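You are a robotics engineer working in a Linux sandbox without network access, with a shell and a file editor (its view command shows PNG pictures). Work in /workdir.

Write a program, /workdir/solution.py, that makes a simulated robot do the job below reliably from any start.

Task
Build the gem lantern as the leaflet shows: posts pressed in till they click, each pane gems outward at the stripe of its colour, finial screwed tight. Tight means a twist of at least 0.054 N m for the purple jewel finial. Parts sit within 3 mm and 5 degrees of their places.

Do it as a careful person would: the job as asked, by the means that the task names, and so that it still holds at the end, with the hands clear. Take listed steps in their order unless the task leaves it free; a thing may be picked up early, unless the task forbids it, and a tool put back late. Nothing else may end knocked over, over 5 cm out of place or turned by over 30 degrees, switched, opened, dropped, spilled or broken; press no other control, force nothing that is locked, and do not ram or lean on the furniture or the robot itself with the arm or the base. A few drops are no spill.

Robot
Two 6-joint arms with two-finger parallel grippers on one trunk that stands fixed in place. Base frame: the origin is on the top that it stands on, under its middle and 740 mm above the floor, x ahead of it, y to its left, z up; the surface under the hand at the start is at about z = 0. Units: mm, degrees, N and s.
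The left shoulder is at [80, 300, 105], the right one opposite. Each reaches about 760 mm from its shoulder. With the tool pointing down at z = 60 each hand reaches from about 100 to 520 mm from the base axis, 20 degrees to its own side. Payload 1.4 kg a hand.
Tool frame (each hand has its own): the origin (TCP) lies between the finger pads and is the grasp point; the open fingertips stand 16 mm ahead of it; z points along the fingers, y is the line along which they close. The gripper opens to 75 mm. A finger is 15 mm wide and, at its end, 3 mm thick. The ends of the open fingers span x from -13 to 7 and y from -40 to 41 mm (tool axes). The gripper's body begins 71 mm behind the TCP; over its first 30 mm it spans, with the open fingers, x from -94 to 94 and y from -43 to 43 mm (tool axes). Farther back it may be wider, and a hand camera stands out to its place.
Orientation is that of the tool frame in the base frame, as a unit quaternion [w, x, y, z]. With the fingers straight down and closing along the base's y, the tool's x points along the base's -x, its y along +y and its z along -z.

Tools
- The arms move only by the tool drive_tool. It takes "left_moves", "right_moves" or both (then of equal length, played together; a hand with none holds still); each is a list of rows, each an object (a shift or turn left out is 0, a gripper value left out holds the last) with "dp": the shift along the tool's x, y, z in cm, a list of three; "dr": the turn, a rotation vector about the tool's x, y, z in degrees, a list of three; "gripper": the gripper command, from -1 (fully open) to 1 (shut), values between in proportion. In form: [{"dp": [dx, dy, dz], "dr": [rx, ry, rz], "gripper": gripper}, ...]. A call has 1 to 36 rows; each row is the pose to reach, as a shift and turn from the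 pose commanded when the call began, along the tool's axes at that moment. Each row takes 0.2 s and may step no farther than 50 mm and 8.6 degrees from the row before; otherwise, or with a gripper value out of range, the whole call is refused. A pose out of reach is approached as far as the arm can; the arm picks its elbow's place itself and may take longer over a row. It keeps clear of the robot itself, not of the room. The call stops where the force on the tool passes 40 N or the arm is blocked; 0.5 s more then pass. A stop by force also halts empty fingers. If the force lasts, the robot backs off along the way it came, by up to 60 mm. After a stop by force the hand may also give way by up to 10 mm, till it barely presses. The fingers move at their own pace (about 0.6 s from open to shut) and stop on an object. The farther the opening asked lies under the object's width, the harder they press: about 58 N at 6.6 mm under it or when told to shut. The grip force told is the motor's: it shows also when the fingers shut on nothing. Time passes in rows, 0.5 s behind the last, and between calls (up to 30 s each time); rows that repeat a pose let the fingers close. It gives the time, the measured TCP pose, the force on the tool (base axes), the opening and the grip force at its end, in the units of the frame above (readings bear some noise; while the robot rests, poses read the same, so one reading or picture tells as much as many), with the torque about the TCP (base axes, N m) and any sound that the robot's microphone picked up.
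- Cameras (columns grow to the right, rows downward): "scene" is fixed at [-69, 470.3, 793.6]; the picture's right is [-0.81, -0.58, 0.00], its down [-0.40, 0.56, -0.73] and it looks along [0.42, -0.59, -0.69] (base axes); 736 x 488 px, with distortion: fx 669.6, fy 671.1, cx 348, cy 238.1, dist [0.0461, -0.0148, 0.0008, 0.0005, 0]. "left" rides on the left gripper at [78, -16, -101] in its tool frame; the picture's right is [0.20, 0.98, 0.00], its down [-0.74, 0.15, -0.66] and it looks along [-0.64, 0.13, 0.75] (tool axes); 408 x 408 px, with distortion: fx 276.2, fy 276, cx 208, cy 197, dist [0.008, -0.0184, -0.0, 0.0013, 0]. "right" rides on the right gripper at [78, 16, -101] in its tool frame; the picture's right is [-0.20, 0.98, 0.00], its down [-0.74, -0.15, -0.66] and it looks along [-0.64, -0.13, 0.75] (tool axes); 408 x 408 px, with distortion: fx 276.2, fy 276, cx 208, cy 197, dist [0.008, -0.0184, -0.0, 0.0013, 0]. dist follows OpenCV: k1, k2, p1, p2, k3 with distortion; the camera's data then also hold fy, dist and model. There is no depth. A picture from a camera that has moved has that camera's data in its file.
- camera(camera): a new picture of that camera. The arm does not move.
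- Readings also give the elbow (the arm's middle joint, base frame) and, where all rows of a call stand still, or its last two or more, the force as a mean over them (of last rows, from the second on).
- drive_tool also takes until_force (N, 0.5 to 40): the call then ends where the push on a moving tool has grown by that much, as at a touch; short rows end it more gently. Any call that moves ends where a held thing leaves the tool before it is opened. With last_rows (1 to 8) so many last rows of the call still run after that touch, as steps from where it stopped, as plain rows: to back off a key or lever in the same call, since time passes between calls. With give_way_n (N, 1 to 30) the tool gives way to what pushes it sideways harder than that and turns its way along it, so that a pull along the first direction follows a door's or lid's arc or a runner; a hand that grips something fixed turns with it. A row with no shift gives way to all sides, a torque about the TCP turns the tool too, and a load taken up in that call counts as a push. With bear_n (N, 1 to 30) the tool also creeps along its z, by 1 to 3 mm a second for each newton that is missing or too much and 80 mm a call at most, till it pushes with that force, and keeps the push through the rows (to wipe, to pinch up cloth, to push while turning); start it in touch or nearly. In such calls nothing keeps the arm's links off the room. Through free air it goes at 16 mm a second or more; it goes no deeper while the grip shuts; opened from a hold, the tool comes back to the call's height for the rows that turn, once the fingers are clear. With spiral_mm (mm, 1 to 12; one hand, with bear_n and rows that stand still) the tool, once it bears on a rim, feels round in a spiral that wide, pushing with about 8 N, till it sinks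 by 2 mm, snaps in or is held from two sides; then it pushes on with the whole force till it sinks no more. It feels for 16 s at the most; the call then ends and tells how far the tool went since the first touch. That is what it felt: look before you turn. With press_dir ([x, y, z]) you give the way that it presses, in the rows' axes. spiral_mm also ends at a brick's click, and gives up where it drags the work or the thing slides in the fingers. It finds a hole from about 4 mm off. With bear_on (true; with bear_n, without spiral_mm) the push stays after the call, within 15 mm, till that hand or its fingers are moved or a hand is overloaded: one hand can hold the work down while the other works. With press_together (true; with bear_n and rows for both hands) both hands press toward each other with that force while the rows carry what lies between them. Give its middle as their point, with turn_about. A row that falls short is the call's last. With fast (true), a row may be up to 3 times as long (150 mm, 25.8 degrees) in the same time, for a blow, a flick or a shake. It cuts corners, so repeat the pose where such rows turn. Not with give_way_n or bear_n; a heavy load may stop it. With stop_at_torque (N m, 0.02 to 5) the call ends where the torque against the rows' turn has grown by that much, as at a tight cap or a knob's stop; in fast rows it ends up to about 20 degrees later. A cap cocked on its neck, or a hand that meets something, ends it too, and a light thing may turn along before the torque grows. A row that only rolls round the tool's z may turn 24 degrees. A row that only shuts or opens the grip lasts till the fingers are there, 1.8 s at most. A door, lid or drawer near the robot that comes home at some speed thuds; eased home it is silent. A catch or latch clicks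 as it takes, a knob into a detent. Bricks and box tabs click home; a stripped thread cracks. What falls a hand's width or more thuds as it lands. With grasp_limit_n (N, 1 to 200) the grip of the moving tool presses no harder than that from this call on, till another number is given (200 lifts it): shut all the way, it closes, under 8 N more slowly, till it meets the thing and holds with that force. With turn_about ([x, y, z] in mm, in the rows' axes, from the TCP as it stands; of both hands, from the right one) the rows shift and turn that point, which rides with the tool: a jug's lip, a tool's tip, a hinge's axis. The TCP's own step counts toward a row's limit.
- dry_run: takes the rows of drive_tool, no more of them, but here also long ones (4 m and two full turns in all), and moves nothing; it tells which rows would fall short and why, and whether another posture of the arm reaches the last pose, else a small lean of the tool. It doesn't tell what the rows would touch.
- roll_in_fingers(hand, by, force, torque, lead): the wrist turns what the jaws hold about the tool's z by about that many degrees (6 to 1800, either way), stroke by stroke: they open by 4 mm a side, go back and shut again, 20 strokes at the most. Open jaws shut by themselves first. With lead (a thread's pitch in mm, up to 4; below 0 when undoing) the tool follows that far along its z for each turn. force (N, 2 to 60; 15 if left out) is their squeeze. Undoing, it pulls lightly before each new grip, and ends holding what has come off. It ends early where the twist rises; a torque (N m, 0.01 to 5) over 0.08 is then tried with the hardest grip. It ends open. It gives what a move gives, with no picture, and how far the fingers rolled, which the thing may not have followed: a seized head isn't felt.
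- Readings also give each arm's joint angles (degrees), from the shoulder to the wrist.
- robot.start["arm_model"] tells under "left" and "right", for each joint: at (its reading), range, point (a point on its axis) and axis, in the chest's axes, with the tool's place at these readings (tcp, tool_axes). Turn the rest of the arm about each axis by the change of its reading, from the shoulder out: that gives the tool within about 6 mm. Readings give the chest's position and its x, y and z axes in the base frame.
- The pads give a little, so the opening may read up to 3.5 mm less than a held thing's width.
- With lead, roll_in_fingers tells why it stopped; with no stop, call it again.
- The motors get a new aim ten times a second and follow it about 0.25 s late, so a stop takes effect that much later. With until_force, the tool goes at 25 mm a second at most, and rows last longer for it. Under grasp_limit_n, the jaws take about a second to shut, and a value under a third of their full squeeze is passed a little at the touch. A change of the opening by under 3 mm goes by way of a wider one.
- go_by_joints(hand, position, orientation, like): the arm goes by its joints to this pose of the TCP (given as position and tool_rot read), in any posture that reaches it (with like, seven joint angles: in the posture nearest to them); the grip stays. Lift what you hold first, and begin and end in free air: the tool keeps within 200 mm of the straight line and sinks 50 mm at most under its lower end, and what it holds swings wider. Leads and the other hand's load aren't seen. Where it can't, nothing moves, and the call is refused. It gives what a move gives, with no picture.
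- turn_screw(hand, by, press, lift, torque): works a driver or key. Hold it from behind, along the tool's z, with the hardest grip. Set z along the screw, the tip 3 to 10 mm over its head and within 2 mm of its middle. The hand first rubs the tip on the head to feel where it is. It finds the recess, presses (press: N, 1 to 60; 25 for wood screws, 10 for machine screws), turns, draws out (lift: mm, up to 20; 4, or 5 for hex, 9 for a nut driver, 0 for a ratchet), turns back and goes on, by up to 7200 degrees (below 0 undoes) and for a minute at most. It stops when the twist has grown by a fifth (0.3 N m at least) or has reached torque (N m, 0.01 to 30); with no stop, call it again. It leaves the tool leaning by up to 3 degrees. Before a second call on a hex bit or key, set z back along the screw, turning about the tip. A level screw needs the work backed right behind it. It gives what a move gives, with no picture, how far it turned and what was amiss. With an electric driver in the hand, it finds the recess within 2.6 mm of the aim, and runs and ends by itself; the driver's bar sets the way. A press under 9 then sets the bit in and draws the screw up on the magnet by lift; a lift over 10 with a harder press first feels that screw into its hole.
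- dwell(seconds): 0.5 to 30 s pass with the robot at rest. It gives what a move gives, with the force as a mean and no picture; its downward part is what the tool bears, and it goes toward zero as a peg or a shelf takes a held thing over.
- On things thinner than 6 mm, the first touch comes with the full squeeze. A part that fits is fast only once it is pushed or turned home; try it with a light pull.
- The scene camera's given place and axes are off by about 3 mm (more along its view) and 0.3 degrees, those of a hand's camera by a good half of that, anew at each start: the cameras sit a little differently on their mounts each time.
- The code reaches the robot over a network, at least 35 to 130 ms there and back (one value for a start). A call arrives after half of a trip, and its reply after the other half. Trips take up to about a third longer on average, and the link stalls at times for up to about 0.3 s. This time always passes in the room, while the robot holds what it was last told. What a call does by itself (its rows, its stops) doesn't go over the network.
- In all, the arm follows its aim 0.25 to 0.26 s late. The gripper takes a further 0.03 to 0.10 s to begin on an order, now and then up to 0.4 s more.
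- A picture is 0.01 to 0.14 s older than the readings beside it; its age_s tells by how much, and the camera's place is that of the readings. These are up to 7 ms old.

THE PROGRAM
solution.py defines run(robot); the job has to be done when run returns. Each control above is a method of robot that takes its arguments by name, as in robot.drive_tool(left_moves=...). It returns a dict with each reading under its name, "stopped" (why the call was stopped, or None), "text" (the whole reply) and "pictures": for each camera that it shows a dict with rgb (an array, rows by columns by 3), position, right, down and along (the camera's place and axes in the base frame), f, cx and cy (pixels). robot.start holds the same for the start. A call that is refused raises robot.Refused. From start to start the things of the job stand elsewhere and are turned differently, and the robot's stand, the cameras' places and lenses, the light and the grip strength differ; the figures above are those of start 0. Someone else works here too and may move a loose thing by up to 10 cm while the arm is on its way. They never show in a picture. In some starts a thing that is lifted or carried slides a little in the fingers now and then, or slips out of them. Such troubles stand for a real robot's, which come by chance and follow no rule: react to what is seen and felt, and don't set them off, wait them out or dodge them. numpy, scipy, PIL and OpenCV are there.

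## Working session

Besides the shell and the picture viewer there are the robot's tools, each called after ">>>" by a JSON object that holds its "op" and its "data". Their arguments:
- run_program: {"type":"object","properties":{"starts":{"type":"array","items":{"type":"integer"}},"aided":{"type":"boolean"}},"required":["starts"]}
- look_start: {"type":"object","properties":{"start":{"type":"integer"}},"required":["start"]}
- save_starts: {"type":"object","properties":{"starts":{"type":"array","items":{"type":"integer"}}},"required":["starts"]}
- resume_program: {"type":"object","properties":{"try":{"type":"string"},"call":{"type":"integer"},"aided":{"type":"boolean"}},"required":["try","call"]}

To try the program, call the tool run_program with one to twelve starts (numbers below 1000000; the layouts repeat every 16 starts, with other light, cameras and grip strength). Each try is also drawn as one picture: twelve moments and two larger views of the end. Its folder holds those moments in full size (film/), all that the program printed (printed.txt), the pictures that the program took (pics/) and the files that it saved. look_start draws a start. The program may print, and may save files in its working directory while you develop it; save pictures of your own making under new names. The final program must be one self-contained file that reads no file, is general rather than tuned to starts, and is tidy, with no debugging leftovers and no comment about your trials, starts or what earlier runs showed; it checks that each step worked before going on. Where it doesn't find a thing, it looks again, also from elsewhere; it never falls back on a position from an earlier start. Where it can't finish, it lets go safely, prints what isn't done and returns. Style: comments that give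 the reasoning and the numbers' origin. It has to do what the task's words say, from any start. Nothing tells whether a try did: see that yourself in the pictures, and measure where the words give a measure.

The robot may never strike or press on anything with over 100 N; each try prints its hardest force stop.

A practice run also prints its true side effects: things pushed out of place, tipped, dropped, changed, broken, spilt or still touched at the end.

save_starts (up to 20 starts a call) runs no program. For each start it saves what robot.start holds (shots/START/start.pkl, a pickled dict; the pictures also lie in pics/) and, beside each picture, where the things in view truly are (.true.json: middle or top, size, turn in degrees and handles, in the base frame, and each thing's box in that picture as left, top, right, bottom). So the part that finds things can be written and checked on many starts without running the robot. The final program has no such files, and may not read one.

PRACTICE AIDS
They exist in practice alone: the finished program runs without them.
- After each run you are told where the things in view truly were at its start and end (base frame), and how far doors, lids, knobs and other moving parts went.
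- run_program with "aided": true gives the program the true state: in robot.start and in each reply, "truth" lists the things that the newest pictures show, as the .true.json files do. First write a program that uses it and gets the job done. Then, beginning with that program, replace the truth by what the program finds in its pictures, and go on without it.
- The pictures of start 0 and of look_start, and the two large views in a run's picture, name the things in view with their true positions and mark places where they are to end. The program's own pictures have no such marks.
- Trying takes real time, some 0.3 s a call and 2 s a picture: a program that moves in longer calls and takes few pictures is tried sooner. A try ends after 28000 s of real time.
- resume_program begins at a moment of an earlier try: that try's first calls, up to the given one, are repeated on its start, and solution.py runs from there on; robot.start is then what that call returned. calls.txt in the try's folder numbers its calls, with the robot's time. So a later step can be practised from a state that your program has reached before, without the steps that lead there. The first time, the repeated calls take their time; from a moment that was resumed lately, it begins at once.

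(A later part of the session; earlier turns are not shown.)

>>> {"op": "run_program", "data": {"starts": [1028,1029,1030,1031,1032,1033,1034,1035,1036,1037,1038,1039]}}

```text
start 1028: the program ran to its end; ended at 1008 s after 493 calls; force stops 0; side effects: none; picture: runs/054_start1028/film.png
truly, at the start (base frame, mm): battery candle middle [334.0, -20.0, 38.0], turned -102.0 degrees; blue gem pane middle [403.0, 405.0, 58.0], turned -90.0 degrees; yellow gem pane middle [403.0, 285.0, 58.0], turned -90.0 degrees; green gem pane middle [403.0, -95.0, 58.0], turned -90.0 degrees; red gem pane middle [403.0, -215.0, 58.0], turned -90.0 degrees; black lantern roof middle [285.0, -150.0, 40.0], turned -90.0 degrees; grooved corner post middle [260.0, 410.0, 70.0], turned -90.0 degrees; grooved corner post middle [260.0, 360.0, 70.0], turned -90.0 degrees; grooved corner post middle [260.0, 310.0, 70.0], turned -90.0 degrees; grooved corner post middle [260.0, 260.0, 70.0], turned -90.0 degrees; black lantern plinth middle [310.0, 95.0, 21.0], turned -90.0 degrees; lantern project board middle [345.0, 95.0, 16.0], turned -90.0 degrees; gem lantern leaflet middle [633.0, 200.0, 133.0], turned -97.0 degrees; pink t-shirt middle [314.0, 635.0, 36.0], its own corners (two of the hem, then the upper outer ends) [[307.0, 699.0, 5.0], [294.0, 667.0, 6.0], [333.0, 557.0, 5.0], [282.0, 713.0, 6.0]], the middle of its top edge [346.0, 694.0, 37.0], 20% lying open; white washing basket middle [415.0, 640.0, 30.0], turned -90.0 degrees; yellow t-shirt middle [558.0, 635.0, 36.0], its own corners (two of the hem, then the upper outer ends) [[551.0, 699.0, 5.0], [538.0, 667.0, 6.0], [577.0, 557.0, 5.0], [526.0, 713.0, 6.0]], the middle of its top edge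 [590.0, 694.0, 37.0], 20% lying open
truly, at the end (base frame, mm): yellow gem pane middle [310.0, 141.0, 82.0], turned 180.0 degrees; red gem pane middle [264.0, 95.0, 82.0], turned -91.0 degrees; black lantern roof middle [310.0, 95.0, 156.0], turned -1.0 degrees; grooved corner post middle [265.0, 140.0, 77.0], turned -90.0 degrees; grooved corner post middle [355.0, 140.0, 77.0], turned -90.0 degrees; grooved corner post middle [265.0, 51.0, 77.0], turned -180.0 degrees; purple jewel finial middle [310.0, 95.0, 195.0], turned -157.0 degrees; pink t-shirt middle [314.0, 635.0, 36.0], its own corners (two of the hem, then the upper outer ends) [[307.0, 699.0, 5.0], [294.0, 667.0, 6.0], [333.0, 557.0, 5.0], [282.0, 713.0, 6.0]], the middle of its top edge [346.0, 694.0, 37.0], 20% lying open; black lantern plinth middle [310.0, 95.0, 21.0], turned -90.0 degrees; lantern project board middle [345.0, 95.0, 16.0], turned -90.0 degrees; white washing basket middle [415.0, 640.0, 30.0], turned -90.0 degrees
Lost the finial; looking for it
The finial bears a twist of 0.17 N m
Done: the lantern is built

start 1029: the program ran to its end; ended at 855 s after 428 calls; force stops 0; side effects: none; picture: runs/054_start1029/film.png
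truly, at the start (base frame, mm): battery candle middle [300.0, -109.0, 38.0], turned 178.0 degrees; blue gem pane middle [403.0, 355.0, 58.0], turned -90.0 degrees; yellow gem pane middle [403.0, 235.0, 58.0], turned -90.0 degrees; green gem pane middle [403.0, -145.0, 58.0], turned -90.0 degrees; red gem pane middle [403.0, -265.0, 58.0], turned -90.0 degrees; black lantern roof middle [277.0, -227.0, 40.0], turned 93.0 degrees; grooved corner post middle [260.0, 360.0, 70.0], turned -90.0 degrees; grooved corner post middle [260.0, 310.0, 70.0], turned -90.0 degrees; grooved corner post middle [260.0, 260.0, 70.0], turned -90.0 degrees; grooved corner post middle [260.0, 210.0, 70.0], turned -90.0 degrees; purple jewel finial middle [314.0, -338.0, 25.0], turned -116.0 degrees; lantern project board middle [345.0, 45.0, 16.0], turned -90.0 degrees; black lantern plinth middle [310.0, 45.0, 21.0], turned -90.0 degrees; white washing basket middle [415.0, 590.0, 30.0], turned -90.0 degrees; pink t-shirt middle [314.0, 585.0, 36.0], its own corners (two of the hem, then the upper outer ends) [[307.0, 649.0, 5.0], [294.0, 617.0, 6.0], [333.0, 507.0, 5.0], [282.0, 663.0, 6.0]], the middle of its top edge [346.0, 644.0, 37.0], 20% lying open; gem lantern leaflet middle [614.0, 45.0, 133.0], turned -86.0 degrees
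truly, at the end (base frame, mm): red gem pane middle [264.0, 46.0, 82.0], turned -91.0 degrees; black lantern roof middle [310.0, 45.0, 156.0], turned -1.0 degrees; grooved corner post middle [265.0, 90.0, 77.0], turned 180.0 degrees; grooved corner post middle [265.0, 0.0, 77.0], turned 180.0 degrees; grooved corner post middle [355.0, 0.0, 77.0], turned -90.0 degrees; purple jewel finial middle [310.0, 45.0, 195.0], turned 8.0 degrees; pink t-shirt middle [314.0, 585.0, 36.0], its own corners (two of the hem, then the upper outer ends) [[307.0, 649.0, 5.0], [294.0, 617.0, 6.0], [333.0, 507.0, 5.0], [282.0, 663.0, 6.0]], the middle of its top edge [346.0, 644.0, 37.0], 20% lying open; white washing basket middle [415.0, 590.0, 30.0], turned -90.0 degrees
The finial bears a twist of 0.16 N m
Done: the lantern is built

start 1030: the program ran to its end; ended at 902 s after 471 calls; force stops 0; side effects: none; picture: runs/054_start1030/film.png
truly, at the start (base frame, mm): battery candle middle [406.0, -172.0, 38.0], turned 97.0 degrees; blue gem pane middle [353.0, 455.0, 58.0], turned -90.0 degrees; yellow gem pane middle [353.0, 335.0, 58.0], turned -90.0 degrees; green gem pane middle [353.0, -45.0, 58.0], turned -90.0 degrees; red gem pane middle [353.0, -165.0, 58.0], turned -90.0 degrees; black lantern roof middle [243.0, -51.0, 40.0], turned -107.0 degrees; grooved corner post middle [210.0, 460.0, 70.0], turned -90.0 degrees; grooved corner post middle [210.0, 410.0, 70.0], turned -90.0 degrees; grooved corner post middle [210.0, 360.0, 70.0], turned -90.0 degrees; grooved corner post middle [210.0, 310.0, 70.0], turned -90.0 degrees; purple jewel finial middle [243.0, -247.0, 25.0], turned -46.0 degrees; pink t-shirt middle [264.0, 685.0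, 36.0], its own corners (two of the hem, then the upper outer ends) [[257.0, 749.0, 5.0], [244.0, 717.0, 6.0], [283.0, 607.0, 5.0], [232.0, 763.0, 6.0]], the middle of its top edge [296.0, 744.0, 37.0], 20% lying open; white washing basket middle [365.0, 690.0, 30.0], turned -90.0 degrees; yellow t-shirt middle [508.0, 685.0, 36.0], its own corners (two of the hem, then the upper outer ends) [[501.0, 749.0, 5.0], [488.0, 717.0, 6.0], [527.0, 607.0, 5.0], [476.0, 763.0, 6.0]], the middle of its top edge [540.0, 744.0, 37.0], 20% lying open; black lantern plinth middle [260.0, 145.0, 21.0], turned -90.0 degrees; lantern project board middle [295.0, 145.0, 16.0], turned -90.0 degrees
truly, at the end (base frame, mm): red gem pane middle [214.0, 145.0, 82.0], turned -91.0 degrees; black lantern roof middle [260.0, 146.0, 156.0], turned -91.0 degrees; grooved corner post middle [215.0, 191.0, 77.0], turned -179.0 degrees; grooved corner post middle [215.0, 101.0, 77.0], turned -180.0 degrees; purple jewel finial middle [260.0, 146.0, 195.0], turned 8.0 degrees; black lantern plinth middle [260.0, 146.0, 21.0], turned -90.0 degrees; lantern project board middle [295.0, 145.0, 16.0], turned -90.0 degrees; pink t-shirt middle [264.0, 685.0, 36.0], its own corners (two of the hem, then the upper outer ends) [[257.0, 749.0, 5.0], [244.0, 717.0, 6.0], [283.0, 607.0, 5.0], [232.0, 763.0, 6.0]], the middle of its top edge [296.0, 744.0, 37.0], 20% lying open
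The finial bears a twist of 0.17 N m
Done: the lantern is built

start 1031: the program ran to its end; ended at 1016 s after 461 calls; force stops 0; side effects: none; picture: runs/054_start1031/film.png
truly, at the start (base frame, mm): battery candle middle [252.0, -677.0, 29.0], turned 60.0 degrees; blue gem pane middle [403.0, 105.0, 58.0], turned -90.0 degrees; yellow gem pane middle [403.0, -15.0, 58.0], turned -90.0 degrees; green gem pane middle [403.0, -395.0, 58.0], turned -90.0 degrees; red gem pane middle [403.0, -515.0, 58.0], turned -90.0 degrees; black lantern roof middle [196.0, -509.0, 38.0], turned -156.0 degrees; grooved corner post middle [260.0, 110.0, 70.0], turned -90.0 degrees; grooved corner post middle [260.0, 60.0, 70.0], turned -90.0 degrees; grooved corner post middle [260.0, 10.0, 70.0], turned -90.0 degrees; grooved corner post middle [260.0, -40.0, 70.0], turned -90.0 degrees; purple jewel finial middle [311.0, -569.0, 25.0], turned 45.0 degrees; white washing basket middle [415.0, 340.0, 30.0], turned -90.0 degrees; pink t-shirt middle [314.0, 335.0, 36.0], its own corners (two of the hem, then the upper outer ends) [[307.0, 399.0, 5.0], [294.0, 367.0, 6.0], [333.0, 257.0, 5.0], [282.0, 413.0, 6.0]], the middle of its top edge [346.0, 394.0, 37.0], 20% lying open; black lantern plinth middle [310.0, -205.0, 21.0], turned -90.0 degrees; lantern project board middle [345.0, -205.0, 16.0], turned -90.0 degrees; yellow t-shirt middle [558.0, 335.0, 36.0], its own corners (two of the hem, then the upper outer ends) [[551.0, 399.0, 5.0], [538.0, 367.0, 6.0], [577.0, 257.0, 5.0], [526.0, 413.0, 6.0]], the middle of its top edge [590.0, 394.0, 37.0], 20% lying open
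truly, at the end (base frame, mm): blue gem pane middle [356.0, -205.0, 82.0], turned 90.0 degrees; red gem pane middle [264.0, -205.0, 82.0], turned -90.0 degrees; black lantern roof middle [309.0, -205.0, 156.0], turned 0.0 degrees; grooved corner post middle [265.0, -160.0, 77.0], turned -180.0 degrees; grooved corner post middle [355.0, -160.0, 77.0], turned 180.0 degrees; grooved corner post middle [265.0, -250.0, 77.0], turned 180.0 degrees; purple jewel finial middle [320.0, -441.0, 25.0], turned 83.0 degrees; pink t-shirt middle [314.0, 335.0, 36.0], its own corners (two of the hem, then the upper outer ends) [[307.0, 399.0, 5.0], [294.0, 367.0, 6.0], [333.0, 257.0, 5.0], [282.0, 413.0, 6.0]], the middle of its top edge [346.0, 394.0, 37.0], 20% lying open; white washing basket middle [415.0, 340.0, 30.0], turned -90.0 degrees; black lantern plinth middle [310.0, -205.0, 21.0], turned -90.0 degrees; lantern project board middle [345.0, -205.0, 16.0], turned -90.0 degrees; yellow t-shirt middle [558.0, 335.0, 36.0], its own corners (two of the hem, then the upper outer ends) [[551.0, 399.0, 5.0], [538.0, 367.0, 6.0], [577.0, 257.0, 5.0], [526.0, 413.0, 6.0]], the middle of its top edge [590.0, 394.0, 37.0], 20% lying open
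Lost the finial; looking for it
Lost the finial; looking for it
Lost the finial; looking for it
Lost the finial; looking for it
Lost the finial; looking for it
Lost the finial; looking for it
Lost the finial; looking for it
Lost the finial; looking for it
Lost the finial; looking for it
Lost the finial; looking for it
Lost the finial; looking for it
Lost the finial; looking for it
Lost the finial; looking for it
Lost the finial; looking for it
Gave up: the finial doesn't stay in its place
Not done: finial

start 1032: the program ran to its end; ended at 1033 s after 556 calls; force stops 0; side effects: none; picture: runs/054_start1032/film.png
truly, at the start (base frame, mm): battery candle middle [417.0, -162.0, 38.0], turned -175.0 degrees; blue gem pane middle [403.0, 105.0, 58.0], turned -90.0 degrees; yellow gem pane middle [403.0, -15.0, 58.0], turned -90.0 degrees; green gem pane middle [403.0, -395.0, 58.0], turned -90.0 degrees; red gem pane middle [403.0, -515.0, 58.0], turned -90.0 degrees; black lantern roof middle [189.0, -377.0, 38.0], turned 100.0 degrees; grooved corner post middle [260.0, 110.0, 70.0], turned -90.0 degrees; grooved corner post middle [260.0, 60.0, 70.0], turned -90.0 degrees; grooved corner post middle [260.0, 10.0, 70.0], turned -90.0 degrees; grooved corner post middle [260.0, -40.0, 70.0], turned -90.0 degrees; purple jewel finial middle [189.0, -584.0, 16.0], turned -33.0 degrees; white washing basket middle [415.0, 340.0, 30.0], turned -90.0 degrees; pink t-shirt middle [314.0, 335.0, 36.0], its own corners (two of the hem, then the upper outer ends) [[307.0, 399.0, 5.0], [294.0, 367.0, 6.0], [333.0, 257.0, 5.0], [282.0, 413.0, 6.0]], the middle of its top edge [346.0, 394.0, 37.0], 20% lying open; black lantern plinth middle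 [310.0, -205.0, 21.0], turned -90.0 degrees; lantern project board middle [345.0, -205.0, 16.0], turned -90.0 degrees; yellow t-shirt middle [558.0, 335.0, 36.0], its own corners (two of the hem, then the upper outer ends) [[551.0, 399.0, 5.0], [538.0, 367.0, 6.0], [577.0, 257.0, 5.0], [526.0, 413.0, 6.0]], the middle of its top edge [590.0, 394.0, 37.0], 20% lying open
truly, at the end (base frame, mm): blue gem pane middle [355.0, -205.0, 82.0], turned 90.0 degrees; red gem pane middle [264.0, -205.0, 82.0], turned -90.0 degrees; black lantern roof middle [309.0, -205.0, 156.0], turned 179.0 degrees; grooved corner post middle [265.0, -160.0, 77.0], turned 0.0 degrees; grooved corner post middle [264.0, -250.0, 77.0], turned 179.0 degrees; purple jewel finial middle [309.0, -205.0, 195.0], turned 7.0 degrees; pink t-shirt middle [314.0, 335.0, 36.0], its own corners (two of the hem, then the upper outer ends) [[307.0, 399.0, 5.0], [294.0, 367.0, 6.0], [333.0, 257.0, 5.0], [282.0, 413.0, 6.0]], the middle of its top edge [346.0, 394.0, 37.0], 20% lying open; white washing basket middle [415.0, 340.0, 30.0], turned -90.0 degrees; black lantern plinth middle [309.0, -205.0, 21.0], turned -90.0 degrees; lantern project board middle [345.0, -205.0, 16.0], turned -90.0 degrees; yellow t-shirt middle [558.0, 335.0, 36.0], its own corners (two of the hem, then the upper outer ends) [[551.0, 399.0, 5.0], [538.0, 367.0, 6.0], [577.0, 257.0, 5.0], [526.0, 413.0, 6.0]], the middle of its top edge [590.0, 394.0, 37.0], 20% lying open
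The finial bears a twist of 0.20 N m
Done: the lantern is built

start 1033: the program ran to its end; ended at 931 s after 457 calls; force stops 0; side effects: none; picture: runs/054_start1033/film.png
truly, at the start (base frame, mm): battery candle middle [468.0, -86.0, 38.0], turned 178.0 degrees; blue gem pane middle [403.0, 105.0, 58.0], turned -90.0 degrees; yellow gem pane middle [403.0, -15.0, 58.0], turned -90.0 degrees; green gem pane middle [403.0, -395.0, 58.0], turned -90.0 degrees; red gem pane middle [403.0, -515.0, 58.0], turned -90.0 degrees; black lantern roof middle [233.0, -427.0, 40.0], turned 45.0 degrees; grooved corner post middle [260.0, 110.0, 70.0], turned -90.0 degrees; grooved corner post middle [260.0, 60.0, 70.0], turned -90.0 degrees; grooved corner post middle [260.0, 10.0, 70.0], turned -90.0 degrees; grooved corner post middle [260.0, -40.0, 70.0], turned -90.0 degrees; purple jewel finial middle [297.0, -644.0, 16.0], turned 155.0 degrees; white washing basket middle [415.0, 340.0, 30.0], turned -90.0 degrees; pink t-shirt middle [314.0, 335.0, 36.0], its own corners (two of the hem, then the upper outer ends) [[307.0, 399.0, 5.0], [294.0, 367.0, 6.0], [333.0, 257.0, 5.0], [282.0, 413.0, 6.0]], the middle of its top edge [346.0, 394.0, 37.0], 20% lying open; black lantern plinth middle [310.0, -205.0, 21.0], turned -90.0 degrees; lantern project board middle [345.0, -205.0, 16.0], turned -90.0 degrees; yellow t-shirt middle [558.0, 335.0, 36.0], its own corners (two of the hem, then the upper outer ends) [[551.0, 399.0, 5.0], [538.0, 367.0, 6.0], [577.0, 257.0, 5.0], [526.0, 413.0, 6.0]], the middle of its top edge [590.0, 394.0, 37.0], 20% lying open
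truly, at the end (base frame, mm): blue gem pane middle [356.0, -205.0, 82.0], turned 90.0 degrees; red gem pane middle [264.0, -204.0, 82.0], turned -90.0 degrees; black lantern roof middle [310.0, -205.0, 156.0], turned 89.0 degrees; grooved corner post middle [265.0, -160.0, 77.0], turned -180.0 degrees; grooved corner post middle [355.0, -160.0, 77.0], turned -180.0 degrees; grooved corner post middle [265.0, -249.0, 77.0], turned 180.0 degrees; purple jewel finial middle [310.0, -205.0, 195.0], turned -173.0 degrees; pink t-shirt middle [314.0, 335.0, 36.0], its own corners (two of the hem, then the upper outer ends) [[307.0, 399.0, 5.0], [294.0, 367.0, 6.0], [333.0, 257.0, 5.0], [282.0, 413.0, 6.0]], the middle of its top edge [346.0, 394.0, 37.0], 20% lying open; black lantern plinth middle [310.0, -205.0, 21.0], turned -90.0 degrees; white washing basket middle [415.0, 340.0, 30.0], turned -90.0 degrees; lantern project board middle [345.0, -205.0, 16.0], turned -90.0 degrees
The finial bears a twist of 0.17 N m
Done: the lantern is built

start 1034: the program ran to its end; ended at 1049 s after 515 calls; force stops 0; side effects: none; picture: runs/054_start1034/film.png
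truly, at the start (base frame, mm): battery candle middle [438.0, -303.0, 38.0], turned 157.0 degrees; blue gem pane middle [403.0, 105.0, 58.0], turned -90.0 degrees; yellow gem pane middle [403.0, -15.0, 58.0], turned -90.0 degrees; green gem pane middle [403.0, -395.0, 58.0], turned -90.0 degrees; red gem pane middle [403.0, -515.0, 58.0], turned -90.0 degrees; black lantern roof middle [198.0, -379.0, 38.0], turned -163.0 degrees; grooved corner post middle [260.0, 110.0, 70.0], turned -90.0 degrees; grooved corner post middle [260.0, 60.0, 70.0], turned -90.0 degrees; grooved corner post middle [260.0, 10.0, 70.0], turned -90.0 degrees; grooved corner post middle [260.0, -40.0, 70.0], turned -90.0 degrees; purple jewel finial middle [292.0, -683.0, 13.0], turned -7.0 degrees; white washing basket middle [415.0, 340.0, 30.0], turned -90.0 degrees; pink t-shirt middle [314.0, 335.0, 36.0], its own corners (two of the hem, then the upper outer ends) [[307.0, 399.0, 5.0], [294.0, 367.0, 6.0], [333.0, 257.0, 5.0], [282.0, 413.0, 6.0]], the middle of its top edge [346.0, 394.0, 37.0], 20% lying open; black lantern plinth middle [310.0, -205.0, 21.0], turned -90.0 degrees; lantern project board middle [345.0, -205.0, 16.0], turned -90.0 degrees; yellow t-shirt middle [558.0, 335.0, 36.0], its own corners (two of the hem, then the upper outer ends) [[551.0, 399.0, 5.0], [538.0, 367.0, 6.0], [577.0, 257.0, 5.0], [526.0, 413.0, 6.0]], the middle of its top edge [590.0, 394.0, 37.0], 20% lying open
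truly, at the end (base frame, mm): blue gem pane middle [355.0, -205.0, 82.0], turned 90.0 degrees; red gem pane middle [263.0, -204.0, 82.0], turned -90.0 degrees; black lantern roof middle [309.0, -205.0, 156.0], turned 179.0 degrees; grooved corner post middle [264.0, -160.0, 77.0], turned 180.0 degrees; purple jewel finial middle [309.0, -205.0, 195.0], turned 8.0 degrees; pink t-shirt middle [314.0, 335.0, 36.0], its own corners (two of the hem, then the upper outer ends) [[307.0, 399.0, 5.0], [294.0, 367.0, 6.0], [333.0, 257.0, 5.0], [282.0, 413.0, 6.0]], the middle of its top edge [346.0, 394.0, 37.0], 20% lying open; white washing basket middle [415.0, 340.0, 30.0], turned -90.0 degrees; black lantern plinth middle [309.0, -205.0, 21.0], turned -90.0 degrees; lantern project board middle [345.0, -205.0, 16.0], turned -90.0 degrees; yellow t-shirt middle [558.0, 335.0, 36.0], its own corners (two of the hem, then the upper outer ends) [[551.0, 399.0, 5.0], [538.0, 367.0, 6.0], [577.0, 257.0, 5.0], [526.0, 413.0, 6.0]], the middle of its top edge [590.0, 394.0, 37.0], 20% lying open
Lost the roof; looking for it
The finial bears a twist of 0.24 N m
Done: the lantern is built

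start 1035: the program ran to its end; ended at 1157 s after 519 calls; force stops 0; side effects: none; picture: runs/054_start1035/film.png
truly, at the start (base frame, mm): battery candle middle [169.0, -528.0, 19.0], turned 93.0 degrees; blue gem pane middle [403.0, 105.0, 58.0], turned -90.0 degrees; yellow gem pane middle [403.0, -15.0, 58.0], turned -90.0 degrees; green gem pane middle [403.0, -395.0, 58.0], turned -90.0 degrees; red gem pane middle [403.0, -515.0, 58.0], turned -90.0 degrees; black lantern roof middle [499.0, -504.0, 38.0], turned 162.0 degrees; grooved corner post middle [260.0, 110.0, 70.0], turned -90.0 degrees; grooved corner post middle [260.0, 60.0, 70.0], turned -90.0 degrees; grooved corner post middle [260.0, 10.0, 70.0], turned -90.0 degrees; grooved corner post middle [260.0, -40.0, 70.0], turned -90.0 degrees; white washing basket middle [415.0, 340.0, 30.0], turned -90.0 degrees; pink t-shirt middle [314.0, 335.0, 36.0], its own corners (two of the hem, then the upper outer ends) [[307.0, 399.0, 5.0], [294.0, 367.0, 6.0], [333.0, 257.0, 5.0], [282.0, 413.0, 6.0]], the middle of its top edge [346.0, 394.0, 37.0], 20% lying open; black lantern plinth middle [310.0, -205.0, 21.0], turned -90.0 degrees; lantern project board middle [345.0, -205.0, 16.0], turned -90.0 degrees; yellow t-shirt middle [558.0, 335.0, 36.0], its own corners (two of the hem, then the upper outer ends) [[551.0, 399.0, 5.0], [538.0, 367.0, 6.0], [577.0, 257.0, 5.0], [526.0, 413.0, 6.0]], the middle of its top edge [590.0, 394.0, 37.0], 20% lying open; gem lantern leaflet middle [652.0, -172.0, 133.0], turned -89.0 degrees
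truly, at the end (base frame, mm): blue gem pane middle [356.0, -205.0, 82.0], turned 90.0 degrees; yellow gem pane middle [310.0, -159.0, 82.0], turned 179.0 degrees; red gem pane middle [264.0, -204.0, 82.0], turned -90.0 degrees; black lantern roof middle [310.0, -205.0, 156.0], turned 179.0 degrees; grooved corner post middle [265.0, -160.0, 77.0], turned 180.0 degrees; grooved corner post middle [355.0, -160.0, 77.0], turned 0.0 degrees; grooved corner post middle [264.0, -250.0, 77.0], turned 179.0 degrees; purple jewel finial middle [310.0, -205.0, 195.0], turned -38.0 degrees; pink t-shirt middle [314.0, 335.0, 36.0], its own corners (two of the hem, then the upper outer ends) [[307.0, 399.0, 5.0], [294.0, 367.0, 6.0], [333.0, 257.0, 5.0], [282.0, 413.0, 6.0]], the middle of its top edge [346.0, 394.0, 37.0], 20% lying open; black lantern plinth middle [310.0, -205.0, 21.0], turned -90.0 degrees; white washing basket middle [415.0, 340.0, 30.0], turned -90.0 degrees; lantern project board middle [345.0, -205.0, 16.0], turned -90.0 degrees; yellow t-shirt middle [558.0, 335.0, 36.0], its own corners (two of the hem, then the upper outer ends) [[551.0, 399.0, 5.0], [538.0, 367.0, 6.0], [577.0, 257.0, 5.0], [526.0, 413.0, 6.0]], the middle of its top edge [590.0, 394.0, 37.0], 20% lying open
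The finial bears a twist of 0.23 N m
Done: the lantern is built

start 1036: the program ran to its end; ended at 868 s after 421 calls; force stops 0; side effects: none; picture: runs/054_start1036/film.png
truly, at the start (base frame, mm): battery candle middle [227.0, 153.0, 38.0], turned -175.0 degrees; blue gem pane middle [403.0, 355.0, 58.0], turned -90.0 degrees; yellow gem pane middle [403.0, 235.0, 58.0], turned -90.0 degrees; green gem pane middle [403.0, -145.0, 58.0], turned -90.0 degrees; red gem pane middle [403.0, -265.0, 58.0], turned -90.0 degrees; black lantern roof middle [260.0, -177.0, 40.0], turned -79.0 degrees; grooved corner post middle [260.0, 360.0, 70.0], turned -90.0 degrees; grooved corner post middle [260.0, 310.0, 70.0], turned -90.0 degrees; grooved corner post middle [260.0, 260.0, 70.0], turned -90.0 degrees; grooved corner post middle [260.0, 210.0, 70.0], turned -90.0 degrees; purple jewel finial middle [310.0, -366.0, 16.0], turned -127.0 degrees; lantern project board middle [345.0, 45.0, 16.0], turned -90.0 degrees; black lantern plinth middle [310.0, 45.0, 21.0], turned -90.0 degrees; pink t-shirt middle [314.0, 585.0, 36.0], its own corners (two of the hem, then the upper outer ends) [[307.0, 649.0, 5.0], [294.0, 617.0, 6.0], [333.0, 507.0, 5.0], [282.0, 663.0, 6.0]], the middle of its top edge [346.0, 644.0, 37.0], 20% lying open; white washing basket middle [415.0, 590.0, 30.0], turned -90.0 degrees; gem lantern leaflet middle [630.0, -14.0, 133.0], turned -88.0 degrees
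truly, at the end (base frame, mm): red gem pane middle [264.0, 45.0, 82.0], turned -91.0 degrees; black lantern roof middle [310.0, 45.0, 156.0], turned -1.0 degrees; grooved corner post middle [265.0, 90.0, 77.0], turned -90.0 degrees; grooved corner post middle [265.0, 0.0, 77.0], turned 180.0 degrees; grooved corner post middle [355.0, 0.0, 77.0], turned 179.0 degrees; purple jewel finial middle [310.0, 45.0, 195.0], turned 42.0 degrees; pink t-shirt middle [314.0, 585.0, 36.0], its own corners (two of the hem, then the upper outer ends) [[307.0, 649.0, 5.0], [294.0, 617.0, 6.0], [333.0, 507.0, 5.0], [282.0, 663.0, 6.0]], the middle of its top edge [346.0, 644.0, 37.0], 20% lying open; white washing basket middle [415.0, 590.0, 30.0], turned -90.0 degrees
The finial bears a twist of 0.14 N m
Done: the lantern is built

start 1037: the program ran to its end; ended at 926 s after 461 calls; force stops 0; side effects: none; picture: runs/054_start1037/film.png
truly, at the start (base frame, mm): battery candle middle [234.0, -187.0, 38.0], turned 142.0 degrees; blue gem pane middle [403.0, 255.0, 58.0], turned -90.0 degrees; yellow gem pane middle [403.0, 135.0, 58.0], turned -90.0 degrees; green gem pane middle [403.0, -245.0, 58.0], turned -90.0 degrees; red gem pane middle [403.0, -365.0, 58.0], turned -90.0 degrees; black lantern roof middle [239.0, -346.0, 40.0], turned 17.0 degrees; grooved corner post middle [260.0, 260.0, 70.0], turned -90.0 degrees; grooved corner post middle [260.0, 210.0, 70.0], turned -90.0 degrees; grooved corner post middle [260.0, 160.0, 70.0], turned -90.0 degrees; grooved corner post middle [260.0, 110.0, 70.0], turned -90.0 degrees; purple jewel finial middle [303.0, -501.0, 16.0], turned 171.0 degrees; white washing basket middle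 [415.0, 490.0, 30.0], turned -90.0 degrees; pink t-shirt middle [314.0, 485.0, 36.0], its own corners (two of the hem, then the upper outer ends) [[307.0, 549.0, 5.0], [294.0, 517.0, 6.0], [333.0, 407.0, 5.0], [282.0, 563.0, 6.0]], the middle of its top edge [346.0, 544.0, 37.0], 20% lying open; yellow t-shirt middle [558.0, 485.0, 36.0], its own corners (two of the hem, then the upper outer ends) [[551.0, 549.0, 5.0], [538.0, 517.0, 6.0], [577.0, 407.0, 5.0], [526.0, 563.0, 6.0]], the middle of its top edge [590.0, 544.0, 37.0], 20% lying open; black lantern plinth middle [310.0, -55.0, 21.0], turned -90.0 degrees; lantern project board middle [345.0, -55.0, 16.0], turned -90.0 degrees
truly, at the end (base frame, mm): battery candle middle [311.0, -55.0, 54.0], turned -8.0 degrees; blue gem pane middle [357.0, -55.0, 82.0], turned 90.0 degrees; yellow gem pane middle [311.0, -10.0, 82.0], turned 179.0 degrees; green gem pane middle [311.0, -102.0, 82.0], turned 0.0 degrees; red gem pane middle [264.0, -56.0, 82.0], turned -90.0 degrees; black lantern roof middle [310.0, -56.0, 156.0], turned 179.0 degrees; grooved corner post middle [265.0, -11.0, 77.0], turned 180.0 degrees; grooved corner post middle [355.0, -11.0, 77.0], turned -90.0 degrees; grooved corner post middle [265.0, -101.0, 77.0], turned -180.0 degrees; grooved corner post middle [355.0, -101.0, 77.0], turned 0.0 degrees; purple jewel finial middle [310.0, -56.0, 195.0], turned -99.0 degrees; pink t-shirt middle [314.0, 485.0, 36.0], its own corners (two of the hem, then the upper outer ends) [[307.0, 549.0, 5.0], [294.0, 517.0, 6.0], [333.0, 407.0, 5.0], [282.0, 563.0, 6.0]], the middle of its top edge [346.0, 544.0, 37.0], 20% lying open; white washing basket middle [415.0, 490.0, 30.0], turned -90.0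 degrees; black lantern plinth middle [310.0, -56.0, 21.0], turned -90.0 degrees
The finial bears a twist of 0.21 N m
Done: the lantern is built

start 1038: the program ran to its end; ended at 1028 s after 493 calls; force stops 0; side effects: none; picture: runs/054_start1038/film.png
truly, at the start (base frame, mm): battery candle middle [89.0, -108.0, 29.0], turned 103.0 degrees; blue gem pane middle [403.0, 205.0, 58.0], turned -90.0 degrees; yellow gem pane middle [403.0, 85.0, 58.0], turned -90.0 degrees; green gem pane middle [403.0, -295.0, 58.0], turned -90.0 degrees; red gem pane middle [403.0, -415.0, 58.0], turned -90.0 degrees; black lantern roof middle [196.0, -378.0, 38.0], turned 91.0 degrees; grooved corner post middle [260.0, 210.0, 70.0], turned -90.0 degrees; grooved corner post middle [260.0, 160.0, 70.0], turned -90.0 degrees; grooved corner post middle [260.0, 110.0, 70.0], turned -90.0 degrees; grooved corner post middle [260.0, 60.0, 70.0], turned -90.0 degrees; purple jewel finial middle [369.0, -458.0, 25.0], turned 124.0 degrees; white washing basket middle [415.0, 440.0, 30.0], turned -90.0 degrees; pink t-shirt middle [314.0, 435.0, 36.0], its own corners (two of the hem, then the upper outer ends) [[307.0, 499.0, 5.0], [294.0, 467.0, 6.0], [333.0, 357.0, 5.0], [282.0, 513.0, 6.0]], the middle of its top edge [346.0, 494.0, 37.0], 20% lying open; yellow t-shirt middle [558.0, 435.0, 36.0], its own corners (two of the hem, then the upper outer ends) [[551.0, 499.0, 5.0], [538.0, 467.0, 6.0], [577.0, 357.0, 5.0], [526.0, 513.0, 6.0]], the middle of its top edge [590.0, 494.0, 37.0], 20% lying open; black lantern plinth middle [310.0, -105.0, 21.0], turned -90.0 degrees; lantern project board middle [345.0, -105.0, 16.0], turned -90.0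 degrees
truly, at the end (base frame, mm): battery candle middle [310.0, -105.0, 54.0], turned -169.0 degrees; blue gem pane middle [356.0, -105.0, 82.0], turned 90.0 degrees; yellow gem pane middle [309.0, -59.0, 82.0], turned -180.0 degrees; red gem pane middle [264.0, -105.0, 82.0], turned -91.0 degrees; black lantern roof middle [310.0, -105.0, 156.0], turned -1.0 degrees; grooved corner post middle [265.0, -60.0, 77.0], turned 180.0 degrees; grooved corner post middle [355.0, -60.0, 77.0], turned -91.0 degrees; grooved corner post middle [265.0, -150.0, 77.0], turned 180.0 degrees; grooved corner post middle [355.0, -150.0, 77.0], turned -180.0 degrees; purple jewel finial middle [310.0, -105.0, 195.0], turned 172.0 degrees; pink t-shirt middle [314.0, 435.0, 36.0], its own corners (two of the hem, then the upper outer ends) [[307.0, 499.0, 5.0], [294.0, 467.0, 6.0], [333.0, 357.0, 5.0], [282.0, 513.0, 6.0]], the middle of its top edge [346.0, 494.0, 37.0], 20% lying open; white washing basket middle [415.0, 440.0, 30.0], turned -90.0 degrees; black lantern plinth middle [310.0, -105.0, 21.0], turned -90.0 degrees
The finial bears a twist of 0.19 N m
Done: the lantern is built

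start 1039: the program ran to its end; ended at 928 s after 448 calls; force stops 0; side effects: none; picture: runs/054_start1039/film.png
truly, at the start (base frame, mm): battery candle middle [424.0, -312.0, 38.0], turned -104.0 degrees; blue gem pane middle [403.0, 105.0, 58.0], turned -90.0 degrees; yellow gem pane middle [403.0, -15.0, 58.0], turned -90.0 degrees; green gem pane middle [403.0, -395.0, 58.0], turned -90.0 degrees; red gem pane middle [403.0, -515.0, 58.0], turned -90.0 degrees; black lantern roof middle [187.0, -483.0, 38.0], turned 29.0 degrees; grooved corner post middle [260.0, 110.0, 70.0], turned -90.0 degrees; grooved corner post middle [260.0, 60.0, 70.0], turned -90.0 degrees; grooved corner post middle [260.0, 10.0, 70.0], turned -90.0 degrees; grooved corner post middle [260.0, -40.0, 70.0], turned -90.0 degrees; purple jewel finial middle [284.0, -618.0, 16.0], turned 165.0 degrees; white washing basket middle [415.0, 340.0, 30.0], turned -90.0 degrees; pink t-shirt middle [314.0, 335.0, 36.0], its own corners (two of the hem, then the upper outer ends) [[307.0, 399.0, 5.0], [294.0, 367.0, 6.0], [333.0, 257.0, 5.0], [282.0, 413.0, 6.0]], the middle of its top edge [346.0, 394.0, 37.0], 20% lying open; black lantern plinth middle [310.0, -205.0, 21.0], turned -90.0 degrees; lantern project board middle [345.0, -205.0, 16.0], turned -90.0 degrees; yellow t-shirt middle [558.0, 335.0, 36.0], its own corners (two of the hem, then the upper outer ends) [[551.0, 399.0, 5.0], [538.0, 367.0, 6.0], [577.0, 257.0, 5.0], [526.0, 413.0, 6.0]], the middle of its top edge [590.0, 394.0, 37.0], 20% lying open
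truly, at the end (base frame, mm): blue gem pane middle [356.0, -205.0, 82.0], turned 90.0 degrees; red gem pane middle [264.0, -205.0, 82.0], turned -90.0 degrees; black lantern roof middle [310.0, -205.0, 156.0], turned 179.0 degrees; grooved corner post middle [265.0, -160.0, 77.0], turned -1.0 degrees; grooved corner post middle [265.0, -250.0, 77.0], turned -90.0 degrees; grooved corner post middle [355.0, -250.0, 77.0], turned -90.0 degrees; purple jewel finial middle [310.0, -205.0, 195.0], turned -115.0 degrees; pink t-shirt middle [314.0, 335.0, 36.0], its own corners (two of the hem, then the upper outer ends) [[307.0, 399.0, 5.0], [294.0, 367.0, 6.0], [333.0, 257.0, 5.0], [282.0, 413.0, 6.0]], the middle of its top edge [346.0, 394.0, 37.0], 20% lying open; black lantern plinth middle [310.0, -205.0, 21.0], turned -90.0 degrees; white washing basket middle [415.0, 340.0, 30.0], turned -90.0 degrees; lantern project board middle [345.0, -205.0, 16.0], turned -90.0 degrees; yellow t-shirt middle [558.0, 335.0, 36.0], its own corners (two of the hem, then the upper outer ends) [[551.0, 399.0, 5.0], [538.0, 367.0, 6.0], [577.0, 257.0, 5.0], [526.0, 413.0, 6.0]], the middle of its top edge [590.0, 394.0, 37.0], 20% lying open
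The finial bears a twist of 0.16 N m
Done: the lantern is built
```

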